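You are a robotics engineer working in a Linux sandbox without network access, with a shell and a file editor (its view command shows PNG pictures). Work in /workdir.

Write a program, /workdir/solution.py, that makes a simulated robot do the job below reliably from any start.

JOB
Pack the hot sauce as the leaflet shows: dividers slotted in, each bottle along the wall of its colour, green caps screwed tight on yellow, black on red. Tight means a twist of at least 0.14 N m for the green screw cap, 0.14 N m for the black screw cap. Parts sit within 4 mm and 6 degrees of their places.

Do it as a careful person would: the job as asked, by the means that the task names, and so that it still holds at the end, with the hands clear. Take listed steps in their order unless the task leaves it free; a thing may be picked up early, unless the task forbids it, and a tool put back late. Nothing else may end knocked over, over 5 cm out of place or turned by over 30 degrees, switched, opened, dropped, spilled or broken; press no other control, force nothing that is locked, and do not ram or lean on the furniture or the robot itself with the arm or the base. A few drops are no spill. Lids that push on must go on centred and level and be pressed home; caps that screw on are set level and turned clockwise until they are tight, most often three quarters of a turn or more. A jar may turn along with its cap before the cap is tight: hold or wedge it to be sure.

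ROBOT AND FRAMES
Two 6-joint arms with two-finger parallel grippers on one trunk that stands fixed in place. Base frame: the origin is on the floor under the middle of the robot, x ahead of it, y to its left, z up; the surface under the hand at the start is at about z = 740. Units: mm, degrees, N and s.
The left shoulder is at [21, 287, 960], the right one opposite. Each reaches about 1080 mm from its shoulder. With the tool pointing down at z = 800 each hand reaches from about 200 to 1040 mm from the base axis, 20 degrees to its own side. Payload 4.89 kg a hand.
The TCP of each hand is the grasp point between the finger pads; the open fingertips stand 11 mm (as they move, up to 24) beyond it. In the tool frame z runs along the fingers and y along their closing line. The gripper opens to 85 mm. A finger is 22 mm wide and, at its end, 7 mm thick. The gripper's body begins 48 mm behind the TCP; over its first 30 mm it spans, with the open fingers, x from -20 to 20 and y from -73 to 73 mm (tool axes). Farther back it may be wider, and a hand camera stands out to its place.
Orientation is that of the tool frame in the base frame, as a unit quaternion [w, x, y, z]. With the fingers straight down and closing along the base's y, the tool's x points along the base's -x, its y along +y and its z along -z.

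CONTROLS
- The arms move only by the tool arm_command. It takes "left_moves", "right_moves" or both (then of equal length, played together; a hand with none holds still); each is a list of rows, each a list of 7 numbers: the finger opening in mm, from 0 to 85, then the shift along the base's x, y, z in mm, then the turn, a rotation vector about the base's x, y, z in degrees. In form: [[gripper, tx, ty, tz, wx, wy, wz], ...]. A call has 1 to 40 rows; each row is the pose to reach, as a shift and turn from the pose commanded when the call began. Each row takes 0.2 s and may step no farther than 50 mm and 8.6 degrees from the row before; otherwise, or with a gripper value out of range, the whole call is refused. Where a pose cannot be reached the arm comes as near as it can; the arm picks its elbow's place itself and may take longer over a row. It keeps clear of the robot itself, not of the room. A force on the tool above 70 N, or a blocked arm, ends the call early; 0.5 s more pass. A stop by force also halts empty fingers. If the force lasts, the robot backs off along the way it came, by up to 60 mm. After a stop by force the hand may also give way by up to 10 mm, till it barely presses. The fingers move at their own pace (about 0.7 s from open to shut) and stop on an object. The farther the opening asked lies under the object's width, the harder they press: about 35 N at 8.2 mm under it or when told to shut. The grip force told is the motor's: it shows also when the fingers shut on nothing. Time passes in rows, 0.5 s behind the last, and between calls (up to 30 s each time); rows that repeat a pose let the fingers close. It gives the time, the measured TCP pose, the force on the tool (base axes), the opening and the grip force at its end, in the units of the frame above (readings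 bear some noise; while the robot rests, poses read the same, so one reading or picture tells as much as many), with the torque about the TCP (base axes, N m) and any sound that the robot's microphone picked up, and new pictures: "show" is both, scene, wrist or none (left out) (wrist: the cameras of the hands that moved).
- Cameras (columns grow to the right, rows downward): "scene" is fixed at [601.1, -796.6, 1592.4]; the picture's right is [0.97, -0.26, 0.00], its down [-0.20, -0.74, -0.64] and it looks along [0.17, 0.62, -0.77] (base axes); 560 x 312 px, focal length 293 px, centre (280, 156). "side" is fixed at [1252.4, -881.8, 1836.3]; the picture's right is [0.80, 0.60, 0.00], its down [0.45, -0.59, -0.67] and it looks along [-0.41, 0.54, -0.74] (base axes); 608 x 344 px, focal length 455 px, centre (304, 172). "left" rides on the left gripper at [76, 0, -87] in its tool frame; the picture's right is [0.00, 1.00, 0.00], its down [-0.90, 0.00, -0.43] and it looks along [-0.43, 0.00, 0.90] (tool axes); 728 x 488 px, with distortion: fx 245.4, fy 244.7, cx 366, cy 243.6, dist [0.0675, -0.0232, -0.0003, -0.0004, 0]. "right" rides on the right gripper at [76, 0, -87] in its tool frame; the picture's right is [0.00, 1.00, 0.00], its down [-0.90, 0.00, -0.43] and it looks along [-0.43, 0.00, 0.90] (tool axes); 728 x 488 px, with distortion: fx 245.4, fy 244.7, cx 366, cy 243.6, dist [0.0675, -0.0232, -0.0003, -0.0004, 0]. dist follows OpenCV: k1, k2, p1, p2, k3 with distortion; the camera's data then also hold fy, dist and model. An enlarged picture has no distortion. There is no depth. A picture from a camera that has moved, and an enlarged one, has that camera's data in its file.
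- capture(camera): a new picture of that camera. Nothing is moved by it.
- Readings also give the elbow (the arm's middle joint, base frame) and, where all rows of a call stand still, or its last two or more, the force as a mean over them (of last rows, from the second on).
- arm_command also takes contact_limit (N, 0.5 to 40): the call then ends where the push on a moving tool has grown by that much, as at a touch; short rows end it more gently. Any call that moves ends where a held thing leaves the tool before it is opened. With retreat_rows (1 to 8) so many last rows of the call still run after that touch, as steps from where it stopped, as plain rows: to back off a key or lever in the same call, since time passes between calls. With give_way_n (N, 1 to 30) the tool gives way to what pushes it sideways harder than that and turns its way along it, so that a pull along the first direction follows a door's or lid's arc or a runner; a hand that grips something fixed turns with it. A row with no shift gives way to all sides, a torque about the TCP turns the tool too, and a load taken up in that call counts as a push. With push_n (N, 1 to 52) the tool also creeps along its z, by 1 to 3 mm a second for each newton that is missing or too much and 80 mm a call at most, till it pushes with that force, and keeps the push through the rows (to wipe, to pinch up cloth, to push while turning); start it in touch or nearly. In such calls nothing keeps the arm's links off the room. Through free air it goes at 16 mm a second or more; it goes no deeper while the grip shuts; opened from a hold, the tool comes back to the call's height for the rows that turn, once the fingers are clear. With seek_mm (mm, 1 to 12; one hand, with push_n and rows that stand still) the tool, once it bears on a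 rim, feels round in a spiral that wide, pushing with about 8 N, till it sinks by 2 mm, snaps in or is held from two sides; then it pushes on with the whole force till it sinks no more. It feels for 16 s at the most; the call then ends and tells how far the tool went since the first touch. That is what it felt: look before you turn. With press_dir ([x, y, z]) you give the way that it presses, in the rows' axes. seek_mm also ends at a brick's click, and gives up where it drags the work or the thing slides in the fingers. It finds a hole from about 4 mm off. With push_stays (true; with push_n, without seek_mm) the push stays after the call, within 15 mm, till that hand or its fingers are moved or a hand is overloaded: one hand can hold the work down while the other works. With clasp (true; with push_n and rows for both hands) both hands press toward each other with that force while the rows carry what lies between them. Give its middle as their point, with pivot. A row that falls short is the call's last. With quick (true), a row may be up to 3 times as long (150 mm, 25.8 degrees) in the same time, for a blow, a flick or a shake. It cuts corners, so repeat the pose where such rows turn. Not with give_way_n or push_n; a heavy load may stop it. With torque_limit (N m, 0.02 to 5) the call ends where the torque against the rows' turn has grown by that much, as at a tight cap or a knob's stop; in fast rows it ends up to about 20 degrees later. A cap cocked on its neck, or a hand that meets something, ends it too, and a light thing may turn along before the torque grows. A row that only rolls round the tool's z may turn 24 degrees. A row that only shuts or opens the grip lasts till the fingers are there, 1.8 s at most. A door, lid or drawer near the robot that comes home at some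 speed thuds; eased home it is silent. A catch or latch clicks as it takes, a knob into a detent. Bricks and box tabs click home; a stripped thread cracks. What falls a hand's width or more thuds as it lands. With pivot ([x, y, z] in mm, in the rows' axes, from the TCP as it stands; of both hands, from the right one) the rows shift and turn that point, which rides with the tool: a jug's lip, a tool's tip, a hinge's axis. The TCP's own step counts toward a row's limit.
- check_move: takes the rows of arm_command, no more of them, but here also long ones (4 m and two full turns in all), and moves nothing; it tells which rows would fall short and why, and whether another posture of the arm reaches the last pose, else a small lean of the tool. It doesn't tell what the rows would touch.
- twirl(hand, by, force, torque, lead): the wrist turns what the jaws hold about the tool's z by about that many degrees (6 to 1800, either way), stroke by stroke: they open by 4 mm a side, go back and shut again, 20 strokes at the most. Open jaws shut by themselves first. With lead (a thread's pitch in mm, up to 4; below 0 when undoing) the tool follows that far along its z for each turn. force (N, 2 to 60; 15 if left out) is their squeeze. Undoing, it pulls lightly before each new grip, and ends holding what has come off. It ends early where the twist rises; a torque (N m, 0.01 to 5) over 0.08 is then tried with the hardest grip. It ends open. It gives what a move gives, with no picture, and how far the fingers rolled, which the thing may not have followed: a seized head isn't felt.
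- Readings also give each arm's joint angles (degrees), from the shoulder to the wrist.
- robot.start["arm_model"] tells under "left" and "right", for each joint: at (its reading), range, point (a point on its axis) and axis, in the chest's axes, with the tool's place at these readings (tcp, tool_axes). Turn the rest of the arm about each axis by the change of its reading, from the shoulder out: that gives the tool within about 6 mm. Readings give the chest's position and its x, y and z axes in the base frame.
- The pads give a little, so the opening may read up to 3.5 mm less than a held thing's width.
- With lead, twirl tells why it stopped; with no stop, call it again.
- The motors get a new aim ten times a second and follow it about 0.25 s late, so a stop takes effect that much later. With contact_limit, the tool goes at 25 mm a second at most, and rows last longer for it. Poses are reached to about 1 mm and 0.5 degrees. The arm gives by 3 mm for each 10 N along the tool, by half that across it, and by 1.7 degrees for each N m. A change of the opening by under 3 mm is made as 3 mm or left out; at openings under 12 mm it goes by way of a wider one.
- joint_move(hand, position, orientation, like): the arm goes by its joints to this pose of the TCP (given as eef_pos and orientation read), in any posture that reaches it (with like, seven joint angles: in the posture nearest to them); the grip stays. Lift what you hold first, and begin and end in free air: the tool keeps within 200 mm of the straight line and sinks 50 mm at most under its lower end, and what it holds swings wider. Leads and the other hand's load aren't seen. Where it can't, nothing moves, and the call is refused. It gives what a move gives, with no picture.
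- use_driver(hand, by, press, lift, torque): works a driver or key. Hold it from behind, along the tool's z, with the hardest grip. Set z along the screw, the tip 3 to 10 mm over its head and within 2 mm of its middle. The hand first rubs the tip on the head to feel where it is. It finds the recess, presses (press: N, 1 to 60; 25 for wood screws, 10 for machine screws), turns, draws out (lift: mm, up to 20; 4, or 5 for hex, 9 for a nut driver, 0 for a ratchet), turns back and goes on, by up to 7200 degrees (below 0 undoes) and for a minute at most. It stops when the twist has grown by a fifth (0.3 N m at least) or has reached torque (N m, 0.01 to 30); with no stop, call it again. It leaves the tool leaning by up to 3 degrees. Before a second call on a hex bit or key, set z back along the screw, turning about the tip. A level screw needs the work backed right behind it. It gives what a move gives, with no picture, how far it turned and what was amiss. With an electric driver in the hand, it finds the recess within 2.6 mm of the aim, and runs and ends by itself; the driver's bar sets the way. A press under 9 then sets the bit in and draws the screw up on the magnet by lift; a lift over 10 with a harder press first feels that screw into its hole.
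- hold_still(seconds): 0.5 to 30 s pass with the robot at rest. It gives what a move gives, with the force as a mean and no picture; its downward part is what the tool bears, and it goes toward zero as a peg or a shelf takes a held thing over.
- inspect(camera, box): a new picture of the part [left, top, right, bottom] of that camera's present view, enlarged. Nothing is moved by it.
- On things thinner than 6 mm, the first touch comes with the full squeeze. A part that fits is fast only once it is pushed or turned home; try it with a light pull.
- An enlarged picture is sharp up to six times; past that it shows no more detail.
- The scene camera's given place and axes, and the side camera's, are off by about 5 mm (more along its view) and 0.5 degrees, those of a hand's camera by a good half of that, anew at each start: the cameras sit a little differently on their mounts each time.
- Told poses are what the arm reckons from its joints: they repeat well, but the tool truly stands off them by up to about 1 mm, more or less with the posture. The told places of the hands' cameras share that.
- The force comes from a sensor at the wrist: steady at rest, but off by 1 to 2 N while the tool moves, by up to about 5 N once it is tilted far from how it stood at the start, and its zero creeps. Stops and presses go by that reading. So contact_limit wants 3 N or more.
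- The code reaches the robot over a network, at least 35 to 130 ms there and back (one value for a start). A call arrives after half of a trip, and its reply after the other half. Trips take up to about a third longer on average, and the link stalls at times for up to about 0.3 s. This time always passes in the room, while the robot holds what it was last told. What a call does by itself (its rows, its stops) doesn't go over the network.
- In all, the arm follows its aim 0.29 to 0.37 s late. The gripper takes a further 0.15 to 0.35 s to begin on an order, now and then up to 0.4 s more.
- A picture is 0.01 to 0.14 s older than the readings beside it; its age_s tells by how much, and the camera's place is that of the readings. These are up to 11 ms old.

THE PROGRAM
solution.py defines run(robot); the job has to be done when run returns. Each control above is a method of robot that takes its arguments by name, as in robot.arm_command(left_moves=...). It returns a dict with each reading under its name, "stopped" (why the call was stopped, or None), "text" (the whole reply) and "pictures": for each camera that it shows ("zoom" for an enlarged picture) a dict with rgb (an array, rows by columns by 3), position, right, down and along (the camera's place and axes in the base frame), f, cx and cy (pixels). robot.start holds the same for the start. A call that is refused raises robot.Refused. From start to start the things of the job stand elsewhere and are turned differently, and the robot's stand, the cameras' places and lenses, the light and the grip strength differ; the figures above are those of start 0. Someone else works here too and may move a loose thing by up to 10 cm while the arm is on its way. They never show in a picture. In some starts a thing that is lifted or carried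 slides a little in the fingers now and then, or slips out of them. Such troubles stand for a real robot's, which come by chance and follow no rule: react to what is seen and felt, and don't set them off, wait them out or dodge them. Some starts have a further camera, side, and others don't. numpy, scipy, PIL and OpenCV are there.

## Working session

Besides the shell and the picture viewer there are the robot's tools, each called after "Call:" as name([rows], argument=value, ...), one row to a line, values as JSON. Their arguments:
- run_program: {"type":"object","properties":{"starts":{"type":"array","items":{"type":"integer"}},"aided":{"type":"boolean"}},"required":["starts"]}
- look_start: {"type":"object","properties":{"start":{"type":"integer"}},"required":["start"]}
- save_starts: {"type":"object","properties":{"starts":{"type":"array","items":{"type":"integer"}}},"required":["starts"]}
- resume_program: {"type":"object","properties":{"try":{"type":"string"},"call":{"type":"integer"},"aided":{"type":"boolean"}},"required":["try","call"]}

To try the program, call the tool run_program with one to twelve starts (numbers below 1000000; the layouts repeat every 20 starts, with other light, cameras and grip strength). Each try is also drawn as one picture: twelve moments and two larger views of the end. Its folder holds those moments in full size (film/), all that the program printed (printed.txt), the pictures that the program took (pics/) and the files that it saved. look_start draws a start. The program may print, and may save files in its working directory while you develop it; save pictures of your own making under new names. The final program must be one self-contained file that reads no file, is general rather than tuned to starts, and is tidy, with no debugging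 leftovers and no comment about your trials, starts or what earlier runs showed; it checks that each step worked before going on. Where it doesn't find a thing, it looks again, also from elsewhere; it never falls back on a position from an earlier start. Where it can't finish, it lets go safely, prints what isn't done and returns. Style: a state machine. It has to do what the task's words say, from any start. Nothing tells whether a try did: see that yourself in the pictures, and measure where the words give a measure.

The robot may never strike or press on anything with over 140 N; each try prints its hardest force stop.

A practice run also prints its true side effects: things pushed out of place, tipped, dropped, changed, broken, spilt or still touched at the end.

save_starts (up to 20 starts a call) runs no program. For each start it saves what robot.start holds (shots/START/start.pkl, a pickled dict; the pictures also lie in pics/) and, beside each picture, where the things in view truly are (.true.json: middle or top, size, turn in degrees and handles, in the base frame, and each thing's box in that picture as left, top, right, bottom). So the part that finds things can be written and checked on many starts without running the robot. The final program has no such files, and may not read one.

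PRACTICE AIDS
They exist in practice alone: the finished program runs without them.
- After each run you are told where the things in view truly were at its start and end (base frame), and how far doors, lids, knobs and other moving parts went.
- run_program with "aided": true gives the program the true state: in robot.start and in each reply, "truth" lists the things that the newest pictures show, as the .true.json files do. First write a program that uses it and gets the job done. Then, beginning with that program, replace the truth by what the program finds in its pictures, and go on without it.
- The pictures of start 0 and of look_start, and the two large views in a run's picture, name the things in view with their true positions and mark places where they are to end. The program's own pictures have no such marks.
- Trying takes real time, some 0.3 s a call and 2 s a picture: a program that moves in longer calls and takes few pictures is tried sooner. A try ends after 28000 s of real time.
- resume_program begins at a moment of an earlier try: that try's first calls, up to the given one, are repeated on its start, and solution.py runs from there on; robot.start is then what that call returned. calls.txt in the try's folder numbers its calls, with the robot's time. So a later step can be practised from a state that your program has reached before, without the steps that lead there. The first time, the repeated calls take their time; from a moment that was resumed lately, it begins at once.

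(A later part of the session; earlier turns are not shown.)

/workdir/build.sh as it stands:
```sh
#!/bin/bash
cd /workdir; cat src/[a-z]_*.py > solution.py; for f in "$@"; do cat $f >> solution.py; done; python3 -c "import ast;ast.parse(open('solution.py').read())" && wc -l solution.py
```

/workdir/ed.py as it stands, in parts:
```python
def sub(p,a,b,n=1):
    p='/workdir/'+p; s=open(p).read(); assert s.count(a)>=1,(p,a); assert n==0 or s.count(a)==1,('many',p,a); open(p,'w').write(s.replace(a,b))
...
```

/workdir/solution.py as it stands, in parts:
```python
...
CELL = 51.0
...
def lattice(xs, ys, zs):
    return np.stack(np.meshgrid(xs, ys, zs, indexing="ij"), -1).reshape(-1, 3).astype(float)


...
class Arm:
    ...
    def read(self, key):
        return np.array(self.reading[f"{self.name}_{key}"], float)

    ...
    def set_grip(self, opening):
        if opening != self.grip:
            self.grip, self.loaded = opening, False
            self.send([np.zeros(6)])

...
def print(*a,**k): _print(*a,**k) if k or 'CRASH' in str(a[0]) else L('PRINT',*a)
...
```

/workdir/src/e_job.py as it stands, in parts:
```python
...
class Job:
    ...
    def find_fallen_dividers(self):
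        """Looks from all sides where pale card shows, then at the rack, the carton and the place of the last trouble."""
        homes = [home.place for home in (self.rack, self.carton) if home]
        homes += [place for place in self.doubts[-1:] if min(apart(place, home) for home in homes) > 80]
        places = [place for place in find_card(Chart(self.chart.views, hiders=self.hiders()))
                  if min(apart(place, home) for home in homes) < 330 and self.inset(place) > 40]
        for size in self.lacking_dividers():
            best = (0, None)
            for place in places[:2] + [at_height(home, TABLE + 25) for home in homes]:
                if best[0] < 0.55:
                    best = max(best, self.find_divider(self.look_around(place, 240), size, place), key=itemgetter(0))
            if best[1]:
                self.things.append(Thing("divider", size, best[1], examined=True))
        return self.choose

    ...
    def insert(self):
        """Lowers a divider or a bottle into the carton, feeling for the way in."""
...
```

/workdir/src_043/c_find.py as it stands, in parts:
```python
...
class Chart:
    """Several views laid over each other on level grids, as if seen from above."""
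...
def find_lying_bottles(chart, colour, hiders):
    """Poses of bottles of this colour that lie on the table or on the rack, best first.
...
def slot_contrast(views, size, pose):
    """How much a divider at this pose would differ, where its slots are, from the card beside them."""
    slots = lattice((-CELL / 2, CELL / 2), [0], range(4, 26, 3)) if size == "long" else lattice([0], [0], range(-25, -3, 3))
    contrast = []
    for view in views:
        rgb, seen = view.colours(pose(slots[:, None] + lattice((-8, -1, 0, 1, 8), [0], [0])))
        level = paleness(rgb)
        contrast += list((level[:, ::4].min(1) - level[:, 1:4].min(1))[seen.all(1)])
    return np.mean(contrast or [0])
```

```bash
cd /workdir && sed -n 431,860p src/e_job.py
```

```text
            if self.transfer:
                return self.approach
            self.doubts.append(thing.pose.place)
        self.searches += 1
        raise Trouble(f"no {seats[0]} is within reach")

    def ways(self, thing, seats):
        """Transfers by preference: to a seat, into a better posture, into the open, or making room."""
        errand, grips = self.set_on if thing.kind == "cap" else self.insert, grips_for(thing)
        for seat in seats if thing.upright or thing.kind == "divider" else ():
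            straight = grips[:1] if thing.kind == "cap" else grips
            yield self.plan(thing, errand, straight, [self.carton * seat.local], seat)
        if thing.kind == "divider":
            yield from (self.plan_hand_over(thing, seats[0], lean, arm) for lean in (45, 57) for arm in self.arms)
            yield from (self.plan_laying(thing, seats, aside) for aside in (0, 3.5, -3.5))
        else:
            yield self.plan_standing(thing, seats)
        if thing.kind != "divider" and not thing.upright:
            spots = [spot for spot in self.free_spots(thing, seats) if apart(spot, thing.pose.place) > 60]
            spots = [spot + UP * thing.size[0] / 2 for spot in sorted(spots, key=itemgetter(0))[:4]]
            yield self.plan(thing, self.set_down, grips, [lying(*way) for way in product(spots, range(0, 360, 45))])
        yield self.plan_push(thing)
        for other in self.things:
            if other is not thing and thing.gap(other.pose(other.skin)) < 60:
                yield other.kind != "divider" and self.plan_standing(other, seats) or self.plan_push(other)

    def plan_standing(self, thing, seats):
        goals = [Pose(spot + UP * thing.size[2] / 2) for spot in self.free_spots(thing, seats)]
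        return self.plan(thing, self.set_down, grips_for(thing), goals)

    def plan_laying(self, divider, seats, aside):
        """Lifts a divider out of a bad posture and leaves it leaning over bare table, so that it settles flat."""
        normal = divider.pose.axes[:, 1] * np.copysign(1, divider.pose.axes[2, 1])
        axes = turn(unit(np.cross(normal, UP)) * (angle_between(normal, UP) - 55)) @ divider.pose.axes
        return self.plan(divider, self.set_down, pinches(divider, aside), self.resting_poses(divider, axes, seats))

    def resting_poses(self, divider, axes, seats):
        """Poses with this slant in which a divider touches bare table, where there is most room."""
        foot, obstacles = (divider.shape @ axes.T)[:, 2].min(), self.obstacles(divider)[:, :2]
        spots = sorted(self.free_spots(divider, seats),
                       key=lambda spot: -min(cdist([spot[:2]], obstacles).min(), self.inset(spot), 130))
        return [Pose(spot - UP * foot, yawed(yaw) @ axes) for spot in spots[:5] for yaw in range(0, 360, 60)]

    def plan_hand_over(self, divider, seat, lean, arm):
        """One hand holds a flat divider up by its edges, with its top toward the other hand."""
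        goals = [Pose(MEETING_PLACE, yawed(yaw) @ turn((lean * arm.side, 0, 0))) for yaw in (0, -20, 20)]
        return self.plan(divider, self.hand_over, edge_grips(divider), goals, seat, [arm])

    def plan_push(self, thing):
        """A push with the fingertips that brings a low thing to where it can be gripped; None if there is none."""
        if thing.upright and thing.kind != "cap" and not thing.examined:
            return None
        higher, sides = self.higher_than(thing), ConvexHull(thing.hull[:, :2]).equations
        grips = grips_for(thing) if thing.kind != "divider" else edge_grips(thing) or pinches(thing, 0)
        picks = [(Clearance(self.nearest_arm(thing.pose.place), higher, grip.opening), pick)
                 for grip, spin in product(grips, spins(thing))
                 if (pick := thing.pose * spin * grip.hold.inverse()).tilt > 118 and abs(pick.axes[2, 1]) < 0.8]
        picks = [picks[k] for k in self.chance.permutation(len(picks))[:24]]

        def gap(points):
            return (points[:, :2] @ sides[:, :2].T + sides[:, 2]).max(1)

        def merit(shift):
            room = max((clearance(pick.moved(shift + UP * 3)) for clearance, pick in picks), default=0)
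            return min(room, 16) - np.linalg.norm(shift) / 25 + self.chance.normal(0, 1)

        foot = thing.hull[:, 2].min()
        ahead = higher[(higher[:, 2] > foot + 6) & (gap(higher) > -3)]
        path, least = np.linspace(0, 1, 7), np.minimum(gap(ahead), 4) - 6 * (1 + self.doubted(thing))
        ways = [thing.pose.yaw + angle for angle in range(0, 360, 15)]
        shifts = [length * yawed(way)[:, 0] for length in (30, 60, 90, 130) for way in ways]
        tried = [shift for place, shift in self.pushes[-6:] if apart(place, thing.pose.place) < 12]
        shifts = [shift for shift in shifts if all(angle_between(shift, other) > 25 for other in tried)
                  and self.inset(thing.pose.place + shift) > 90
                  and all((gap(ahead - shift * t) > least).all() for t in path)]
        level = foot + {"divider": -1 if thing.flat else 12, "cap": 5, "bottle": 35}[thing.kind]
        # The fingertips come down behind the thing, or else on it: on a bottle's flank or a flat divider's face.
        margins = (16, -4) if thing.kind == "bottle" else (16, -20, -40) if thing.flat else (16,)
        leans = ((0, 0, 0), (0, 20, 0), (30, 0, 0), (-30, 0, 0))
        for shift in sorted(shifts, key=merit, reverse=True):
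            track, options = Pose(at_height(thing.pose.place, level), yawed(heading(shift))), []
            for margin, aside, yaw, lean, arm in product(margins, (0, 8, -8), range(0, 360, 90), leans, self.arms):
                line = track(lattice(range(0, -150, -1), [aside], [0]))
                behind = Pose(line[np.argmax(gap(line) > margin)], track.axes @ turn(lean) @ yawed(yaw))
                grip = Grip(thing.pose.inverse() * behind, 0, FINGERTIP + np.abs(lean).max() / 8, 0.0, 0.0)
                transfer = Transfer(thing, arm, grip, AS_IT_IS, self.push, thing.pose.moved(shift), AS_IT_IS)
                clearance = Clearance(arm, higher, 0)
                if all(clearance.effort(transfer.pick.moved(shift * t), 60) < np.inf for t in path):
                    options.append((clearance.effort(transfer.pick, 60) - margin + 2 * abs(aside), transfer))
            if options:
                return min(options, key=itemgetter(0))[1]
        return None

    def free_spots(self, thing, seats):
        """Places on bare table, near the thing, that an arm reaches as well as one of the seats."""
        bare = self.chart.layer(TABLE, lambda rgb: has_colour(rgb, "grey") & (np.abs(rgb.mean(-1) - 1) < 0.45))[0]
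        grid = self.chart.points(TABLE)[::8, ::8][self.chart.disc(bare, 70)[::8, ::8] > 0.9]
        grid, spots = grid[cdist(grid[:, :2], self.obstacles(thing)[:, :2]).min(1) > 70], []
        grid = [spot for spot in grid if self.inset(spot) > 70]
        arms = [arm for arm in self.arms
                if any(arm.margin(Pose(at_height(self.carton(seat.local.place), 950), DOWN)) > 0 for seat in seats)]
        for spot in sorted(grid, key=lambda spot: apart(spot, thing.pose.place)):
            if (len(spots) < 12 and all(apart(spot, other) > 70 for other in spots)
                    and any(arm.margin(Pose(at_height(spot, 1000), DOWN)) > 20 for arm in arms)):
                spots.append(spot)
        return spots

    def plan(self, thing, errand, grips, goals, seat=None, arms=None):
        """The least awkward transfer of the thing to one of the goals; None if there is none."""
        around_thing, around_goal = self.obstacles(thing), self.obstacles(thing, carton=not seat)
        best, least, entry = None, np.inf, entry_height(thing, seat)
        higher, room = self.higher_than(thing), 3 / (1 + self.doubted(thing)) ** 2
        for grip, arm in product(grips, arms or self.arms):
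            tool, clearance = grip.hold.inverse(), Clearance(arm, higher, grip.opening)
            picks = [(thing.pose * spin * tool, spin) for spin in spins(thing)]
            pick_effort, pick_spin = min(((clearance.effort(pick, hover_lift(thing, pick), room)
                                           + 40 * (cdist(pick(grip.tips), self.misses) < 25).sum(), spin)
                                          for pick, spin in picks), key=itemgetter(0))
            pick_effort += grip.effort + self.chance.uniform(0, 30 * self.doubted(thing))
            if pick_effort >= least:
                continue
            clearance = Clearance(arm, around_goal, grip.opening)
            effort, goal, goal_spin = min(
                ((pick_effort + clearance.effort(goal * spin * tool, entry) + apart(goal.place, thing.pose.place) / 10,
                  goal, spin) for goal, spin in product(goals, spins(thing))),
                key=itemgetter(0), default=(np.inf, None, None))
            if effort < least:
                transfer = Transfer(thing, arm, grip, pick_spin, errand, goal, goal_spin, seat)
                with suppress(Trouble):
                    Clearance(arm, around_thing, grip.width, thing, grip.hold).route(
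                        transfer.hover, transfer.tool_for(goal).moved(UP * entry))
                    best, least = transfer, effort
        return best

    def approach(self):
        """Hovers over the part and checks that it is still there."""
        transfer = self.transfer
        arm, thing = transfer.arm, transfer.thing
        arm.set_grip(transfer.grip.opening)
        self.travel(arm, transfer.hover)
        pose = self.measure(arm, thing)
        touch = self.push if transfer.errand == self.push else self.take
        if pose is None and thing.kind == "bottle" and thing.upright:
            raise Trouble(f"the {thing} is not where it was")
        if pose is None:
            return touch if thing.examined else self.examine
        same = apart(pose.place, thing.pose.place) < 5 and angle_between(pose.axes[:, 2], thing.pose.axes[:, 2]) < 15
        thing.pose = pose
        return touch if same else self.choose

    def examine(self):
        """Looks at a part from all sides, to tell how it rests."""
        thing = self.transfer.thing
        place, hiders = thing.pose.place, self.hiders(thing.pose.place, thing)
        views = self.look_around(place, thing.size.max() + 50)
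        if thing.kind == "cap":
            pose = find_cap(views, cap_postures(place, 15), 18, hiders)
            pose = pose and closed_end_first(views, pose)
        elif thing.kind == "bottle":
            pose = next(iter(find_lying_bottles(Chart(views, place, (130, 130), hiders=hiders), thing.sort, hiders)), None)
        else:
            pose = self.find_divider(views, thing.sort, place, thing)[1]
        if pose is None:
            raise Trouble(f"the {thing} is not where it was")
        thing.pose, thing.examined = pose, True
        return self.choose

    def grasp(self, transfer):
        """Brings the open fingers to the part and shuts them on it."""
        arm, thing, pick = transfer.arm, transfer.thing, transfer.pick
        if arm.feel_down(pick, 6) and arm.pose.place[2] > pick.place[2] + 2:
            raise Trouble(f"the {thing} cannot be reached for something in the way")
        arm.set_grip(0.0)
        if abs(arm.read("opening") - transfer.grip.width) > 1.2 + 0.04 * transfer.grip.width:
            arm.set_grip(transfer.grip.opening)
            raise Trouble(f"the {thing} does not feel right between the fingers")
        offset = arm.pose.local(thing.pose.place) - transfer.hold.place
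        transfer.hold = transfer.hold.moved(offset * (1, 0, 1))

    def take(self):
        transfer = self.transfer
        arm, hover = transfer.arm, transfer.hover
        arm.move(hover)
        self.grasp(transfer)
        arm.loaded = True
        self.things.remove(transfer.thing)
        arm.move(hover)
        return transfer.errand

    def push(self):
        """Lowers the shut fingers behind a thing and pushes it along, as far as it goes freely."""
        transfer = self.transfer
        arm, thing = transfer.arm, transfer.thing
        shift = transfer.goal.place - thing.pose.place
        slack = 9 * unit(shift)
        self.pushes.append((thing.pose.place, shift))
        arm.move(transfer.hover)
        arm.feel_down(transfer.pick, 4)
        start = arm.pose.moved(UP * 0.5)
        on_top = thing.flat and thing.gap([start(UP * FINGERTIP)]) < 6
        manner = {"push_n": 7, "press_dir": [0, 0, -1]} if on_top else {"contact_limit": 9}
        arm.move(start.moved(shift + slack), step=5, **manner)
        thing.pose = thing.pose.moved(at_height(arm.pose.place - start.place, 0) - slack)
        arm.move(arm.aim.moved(UP * 60 - 6 * unit(shift)))
        return self.examine

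    def hand_over(self):
        """Holds the divider up, and takes it by its top edge with the other hand."""
        first, thing = self.transfer, self.transfer.thing
        giver, taker = sorted(self.arms, key=lambda arm: arm is not first.arm)
        self.travel(giver, first.tool_for(first.goal))
        grip, held = grips_for(thing)[0], Thing(thing.kind, thing.sort, giver.pose * first.hold, examined=True)
        spin, goal_spin = (min(spins(held), key=lambda spin: abs(taker.roll(pose * spin * grip.hold.inverse())))
                           for pose in (held.pose, self.carton * first.seat.local))
        taken = (held.pose * spin).local(giver.pose.place)[0]
        grip = divider_grip(0, np.copysign(max(36 - abs(taken), 0), -taken))
        second = Transfer(held, taker, grip, spin, self.insert, None, goal_spin, first.seat)
        ready = second.pick * Pose(-UP * 45)
        taker.set_grip(grip.opening)
        self.go(taker, ready)
        held.pose = self.measure(taker, held) or held.pose
        try:
            self.grasp(second)
        except Trouble:
            taker.move(ready)
            raise
        self.transfer, taker.loaded = second, True
        giver.set_grip(first.grip.opening + 6)
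        giver.move(giver.aim * Pose(-UP * 90))
        return self.insert

    def look_in_hand(self):
        """Measures how the part sits in the fingers, in case it has slid."""
        transfer = self.transfer
        arm, thing = transfer.arm, transfer.thing
        shape, cue = (CAP_SHAPE, CUE[thing.sort]) if thing.kind == "cap" else (FOIL_SHAPE, COOL)
        held = arm.pose * transfer.hold
        view = arm.look(held(shape.mean(0) + corners((46, 46, 16))))
        pose, share = fit([view], shape, held, cue, (3, 3, 3, 0, 0, 0), (4, 2, 1))
        if share > 0.6:
            transfer.hold = transfer.hold.moved((arm.pose.local(pose.place) - transfer.hold.place) * (1, 0, 1))

    # ------------------------------------------------------------ placing it

    def let_go(self, way):
        """Opens the fingers and draws them back along their own line."""
        arm, grip = self.transfer.arm, self.transfer.grip
        arm.set_grip(grip.release)
        arm.move(arm.within_reach(arm.aim * Pose(-UP * way)))

    def set_down(self):
        """Puts the part on the table, from where it is taken anew."""
        transfer = self.transfer
        arm, thing, tool = transfer.arm, transfer.thing, transfer.tool_for(transfer.goal)
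        self.travel(arm, tool.moved(UP * entry_height(thing, None)))
        rests = arm.feel_down(tool.moved(-UP * 8), 4) or thing.kind == "divider"
        if not rests or arm.pose.place[2] > tool.place[2] + 12:
            raise Trouble(f"the {thing} does not come to rest on the table")
        thing.pose, thing.examined = transfer.goal, False
        self.let_go(60)
        self.things.append(thing)
        return self.examine if thing.kind == "divider" else self.choose

    def insert(self):
        """Lowers a divider or a bottle into the carton, feeling for the way in."""
        transfer = self.transfer
        arm, thing, seat = transfer.arm, transfer.thing, transfer.seat
        rim = CARTON[2] - CARTON_FLOOR
        self.travel(arm, transfer.tool_for(self.carton * seat.local).moved(UP * entry_height(thing, seat)))
        if thing.kind == "bottle":
            self.look_in_hand()
        self.look_at_carton(arm, [(arm.pose * transfer.hold)(thing.shape)])
        # The fingers that hold a short divider stop just above the long one; it drops the rest of the way.
        left_to_go = 22.5 if thing.sort == "short" else 0
        for radius, angle in [(0, 0)] + [(1.4, a) for a in range(0, 360, 90)] + [(2.6, a) for a in range(0, 360, 45)]:
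            goal = self.carton * seat.local * Pose(yawed(angle)[:, 0] * radius)
            tool = transfer.tool_for(goal)
            arm.move(tool.at(arm.aim.place[2]), tool.moved(UP * (rim + 7)))
            arm.feel_down(tool.moved(UP * (left_to_go or -6)), 8)
            if arm.pose.place[2] < tool.place[2] + left_to_go + 8:
                self.let_go(60)
                return self.check_seat
            arm.move(arm.aim.at(tool.place[2] + rim + 7))
        raise Trouble(f"the {thing} does not go into its place")

    def check_seat(self):
        """Makes sure that the part is where it belongs: by touch for a divider, else by sight."""
        arm, thing, seat = self.transfer.arm, self.transfer.thing, self.transfer.seat
        thing.pose = self.carton * seat.local
        if thing.kind == "divider":
            top = Pose(thing.pose(UP * (DIVIDER_HEIGHT / 2 + FINGERTIP)), arm.aim.axes)
            arm.set_grip(0.0)
            arm.move(top.moved(UP * 24))
            seat.filled = arm.feel_down(top.moved(-UP * 6), 6) and arm.pose.place[2] < top.place[2] + 3
            arm.rise(40)
        else:
            seat.filled = self.in_sight(arm, thing)
        if not seat.filled:
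            raise Trouble(f"the {thing} is not in its place")
        self.attempts = self.troubles = 0
        return self.choose

    def set_on(self):
        """Sets the cap level on its bottle's neck, with the wrist wound back as far as it goes."""
        transfer = self.transfer
        arm, home = transfer.arm, self.carton(transfer.seat.local.place)
        beside = arm.rolled(home + UP * 68, -UP, LAST_ROLL) * Pose((-14, 0, 0))
        self.travel(arm, arm.within_reach(arm.rolled(beside.place, -UP, LAST_ROLL)))
        self.look_in_hand()
        expected = Pose(home - UP * (BOTTLE_HEIGHT / 2 - 5))
        view = arm.look(home + corners((64, 64, 10)))
        bottle = find_mouth([view], expected, 14, [(arm.pose * transfer.hold)(CAP_SHAPE)])
        if bottle is None or apart(bottle.place, home) > 16:
            raise Trouble("the bottle's mouth is not where it was")
        for radius, angle in [(0, 0)] + [(1.8, a) for a in range(0, 360, 60)]:
            place = at_height(bottle.place, home[2]) + yawed(angle)[:, 0] * radius
            axes = arm.rolled(place, -UP, LAST_ROLL).axes
            tool = Pose(place - axes @ transfer.hold.place, axes)
            arm.move(tool.at(arm.aim.place[2]), tool.moved(UP * 20))
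            if arm.feel_down(tool.moved(-UP * 3), 5) and arm.pose.place[2] < tool.place[2] + 9:
                return self.screw
            arm.move(arm.aim.at(tool.place[2] + 20))
        raise Trouble("the cap does not sit on the neck")

    def twist(self, angle, step, **options):
        """Turns the tool clockwise about its own axis; tells whether the torque ended the turn."""
        arm = self.transfer.arm
        count = int(min(angle, arm.roll(arm.aim) + LAST_ROLL + 2) / step)
        return arm.send([(0, 0, 0, *arm.aim.axes[:, 2] * step * k) for k in range(1, count + 1)], **options)

    def regrip(self, cap, roll):
        """Lets go of the cap, winds the wrist back and takes the cap again at this place."""
        arm, grip = self.transfer.arm, self.transfer.grip
        arm.set_grip(42.0)
        arm.rise(25)
        tool = arm.rolled(cap + UP * grip.hold.place[2], -UP, roll)
        arm.move(tool.at(arm.aim.place[2]))
        blocked = arm.feel_down(tool, 6)
        arm.set_grip(0.0)
        if blocked or abs(arm.read("opening") - grip.width) > 1.7:
            raise Trouble("the fingers did not shut on the cap")

    def screw(self):
        """Runs the cap down its thread."""
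        arm, seat = self.transfer.arm, self.transfer.seat
        arm.loaded = False
        cap = at_height(arm.pose(self.transfer.hold.place), self.carton(seat.local.place)[2])
        self.twist(320, 20, push_n=10, torque_limit=0.12)
        self.regrip(cap, LAST_ROLL)
        self.twist(200, 20, push_n=10, torque_limit=0.08)
        return self.tighten

    def tighten(self):
        """Presses the bottle down and leans it into its cell, so that it cannot turn along, and twists."""
        arm, seat = self.transfer.arm, self.transfer.seat
        inward = -np.sign(seat.local.place[:2] + 0.1)
        depth = min(9, 0.3 * arm.read("grasp_force"))
        leans = [self.carton.axes @ unit(np.append(inward * way, 0))
                 for way in ((1, 0), (0, 1), (1, 1), (-1, 0), (0, 1), (1, 1), (0, -1), (-1, -1))]
        leans = [(12 * lean - depth * UP, 7 * np.cross(UP, lean)) for lean in leans]
        for attempt, lean in enumerate([lean for lean in leans if arm.margin(arm.aim.moved(*lean)) > 0][:6]):
            cap = self.carton(seat.local.place)
            if attempt:
                self.regrip(cap, 60)
            upright = Pose(at_height(cap, arm.pose.place[2]), arm.aim.axes)
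            arm.press(upright.moved(*lean))
            tight = self.twist(130, 5, torque_limit=TIGHT - 0.006 * attempt)
            arm.move(arm.rolled(upright.place, -UP, arm.roll(arm.aim)), step=5)
            self.let_go(50)
            self.look_at_carton(arm)
            if tight:
                return self.check_seat
        raise Trouble("the cap does not get tight")

    # ------------------------------------------------------------ trouble, and the end

    def recover(self):
        """Frees the hands and looks at everything afresh."""
        self.troubles += 1
        print("Trouble:", self.problem)
        if self.troubles > 12:
            return self.give_up
        if transfer := self.transfer:
            self.misses = np.vstack([self.misses, transfer.pick(transfer.grip.tips)])
        with suppress(Trouble):
            self.free_hands()
        if transfer:
            self.doubts.append(transfer.thing.pose.place)
        return self.survey if self.carton else self.get_bearings

    def put_back(self):
        """Lowers what a hand holds to where it came from; a divider that had fallen goes onto bare table."""
        transfer = self.transfer
        arm, thing = transfer.arm, transfer.thing
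        if thing.kind == "divider" and thing.examined:
            clearance, tool = Clearance(arm, self.obstacles(), 85), transfer.pick_spin * transfer.hold.inverse()
            thing.pose = min(self.resting_poses(thing, thing.pose.axes, self.due()), default=thing.pose,
                             key=lambda pose: clearance.effort(pose * tool, 150))
        try:
            arm.rise(70)
            self.travel(arm, arm.within_reach(transfer.hover.moved(UP * 70)))
            arm.move(transfer.hover)
            arm.feel_down(transfer.pick, 5)
        except Trouble:
            if arm.loaded:
                arm.feel_down(arm.aim.at(TABLE), 5)

    def free_hands(self):
        for arm in self.arms:
            if arm.loaded:
                with suppress(Trouble):
                    self.put_back()
            if arm.grip == 0 and arm.read("opening") > 1:
                arm.set_grip(max(self.transfer.grip.release, float(arm.read("opening")) + 6))
            if arm.aim.place[2] < 1000:
                arm.rise(60)

    def give_up(self):
        self.free_hands()
        return self.finish

    def finish(self):
        undone = [str(seat) for seat in self.seats if not seat.filled]
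        print(f"Not done: {', '.join(undone)} ({self.problem})." if undone else "The hot sauce is packed.")
        for arm in self.arms:
            self.park(arm)


def run(robot):
    Job(robot).run()
```

```bash
cd /workdir && cat ed.py | head -30; ./build.sh; awk 'length>120{print FILENAME": "FNR": "length}' src/*.py; python3 -m pyflakes solution.py 2>&1 | head; cat sm.py | head -40
```

```text
def sub(p,a,b,n=1):
    p='/workdir/'+p; s=open(p).read(); assert s.count(a)>=1,(p,a); assert n==0 or s.count(a)==1,('many',p,a); open(p,'w').write(s.replace(a,b))
def between(p,a,b,new):
    p='/workdir/'+p; s=open(p).read(); i=s.index(a); j=s.index(b,i+1) if b else len(s); open(p,'w').write(s[:i]+new+s[j:])
1833 solution.py
src/c_find.py: 373: 124
src/e_job.py: 399: 121
src/e_job.py: 590: 123
python3.13: No module named pyflakes
import sys,glob,re,numpy as np
for d in sorted([d for a in sys.argv[1:] for d in glob.glob(f'runs/{a}*')],key=lambda d:(d[5:8],int(d.split('start')[1].split('_')[0]))):
    try: Ls=open(d+'/log.txt').read().split('\n')
    except FileNotFoundError: print(d,'no log'); continue
    out=[];plan=''
    for i,l in enumerate(Ls):
        if l.startswith('   plan'): plan=' '.join(l.split()[1:3])
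        if '] recover' in l: out.append(f"#{l.split()[0][1:]} {plan}: {l.split('recover')[1].strip()[:60]}")
        if 'Traceback' in l: out.append('CRASH')
    tw=[re.search(r'-> (-?\d+) (\w+)',l).groups() for l in Ls if l.startswith('   twist') and ', 5)' in l]
    nf=sum(l.startswith('   feel') for l in Ls)
    print(d[5:],Ls[-2][4:],'feels',nf,'tight',' '.join(a+('' if b=='True' else '!') for a,b in tw)); 
    out=[l[:330] for l in Ls if l.startswith('EVAL') and (len(sys.argv)>2 and sys.argv[-1]=='v' or 'bad 0' not in l)]+out
    for o in out[:7]: print('     ',o)
```

```bash
cd /workdir && cat > /tmp/p1.py <<'EOF'
import sys; sys.path.insert(0,'/workdir')
from ed import *
sub('src/c_find.py','''    slots = lattice((-CELL / 2, CELL / 2), [0], range(4, 26, 3)) if size == "long" else lattice([0], [0], range(-25, -3, 3))
    contrast = []
''','''    places, heights = ((-CELL / 2, CELL / 2), range(4, 26, 3)) if size == "long" else ([0], range(-25, -3, 3))
    slots, contrast = lattice(places, [0], heights), []
''')
sub('src/e_job.py','"""Looks from all sides where pale card shows, then at the rack, the carton and the place of the last trouble."""',
 '"""Looks from all sides where pale card shows, then at the rack, the carton and the last place of trouble."""')
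sub('src/e_job.py','''            pose = next(iter(find_lying_bottles(Chart(views, place, (130, 130), hiders=hiders), thing.sort, hiders)), None)
''','''            chart = Chart(views, place, (130, 130), hiders=hiders)
            pose = next(iter(find_lying_bottles(chart, thing.sort, hiders)), None)
''')
sub('src/e_job.py','''            if arm.grip == 0 and arm.read("opening") > 1:
                arm.set_grip(max(self.transfer.grip.release, float(arm.read("opening")) + 6))
''','''            if arm.grip == 0 and (width := float(arm.read("opening"))) > 1:
                arm.set_grip(min(max(width + 6, self.transfer.grip.release if self.transfer else 0), 85.0))
''')
EOF
python3 /tmp/p1.py && ./build.sh && awk 'length>120{print FILENAME": "FNR": "length}' src/*.py; python3 - <<'EOF'
import ast,re,collections
s=open('/workdir/solution.py').read()
t=ast.parse(s)
names=set()
for n in ast.walk(t):
    if isinstance(n,(ast.FunctionDef,ast.ClassDef)): names.add(n.name)
    if isinstance(n,ast.Name) and isinstance(n.ctx,ast.Store): names.add(n.id)
    if isinstance(n,ast.alias): names.add(n.asname or n.name)
    if isinstance(n,ast.Attribute) and isinstance(n.ctx,ast.Store): names.add(n.attr)
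    if isinstance(n,ast.arg): names.add(n.arg)
print([n for n in names if len(re.findall(r'\b'+re.escape(n)+r'\b',s))<2])
# unused locals / args
for f in ast.walk(t):
    if isinstance(f,ast.FunctionDef):
        st={n.id for n in ast.walk(f) if isinstance(n,ast.Name) and isinstance(n.ctx,ast.Store)}|{a.arg for a in f.args.args}
        ld={n.id for n in ast.walk(f) if isinstance(n,ast.Name) and isinstance(n.ctx,ast.Load)}
        u=st-ld-{'_','self'}
        if u: print(f.name,u)
EOF
./build.sh dev_tail.py
```

```text
1834 solution.py
['__mul__']
1917 solution.py
```

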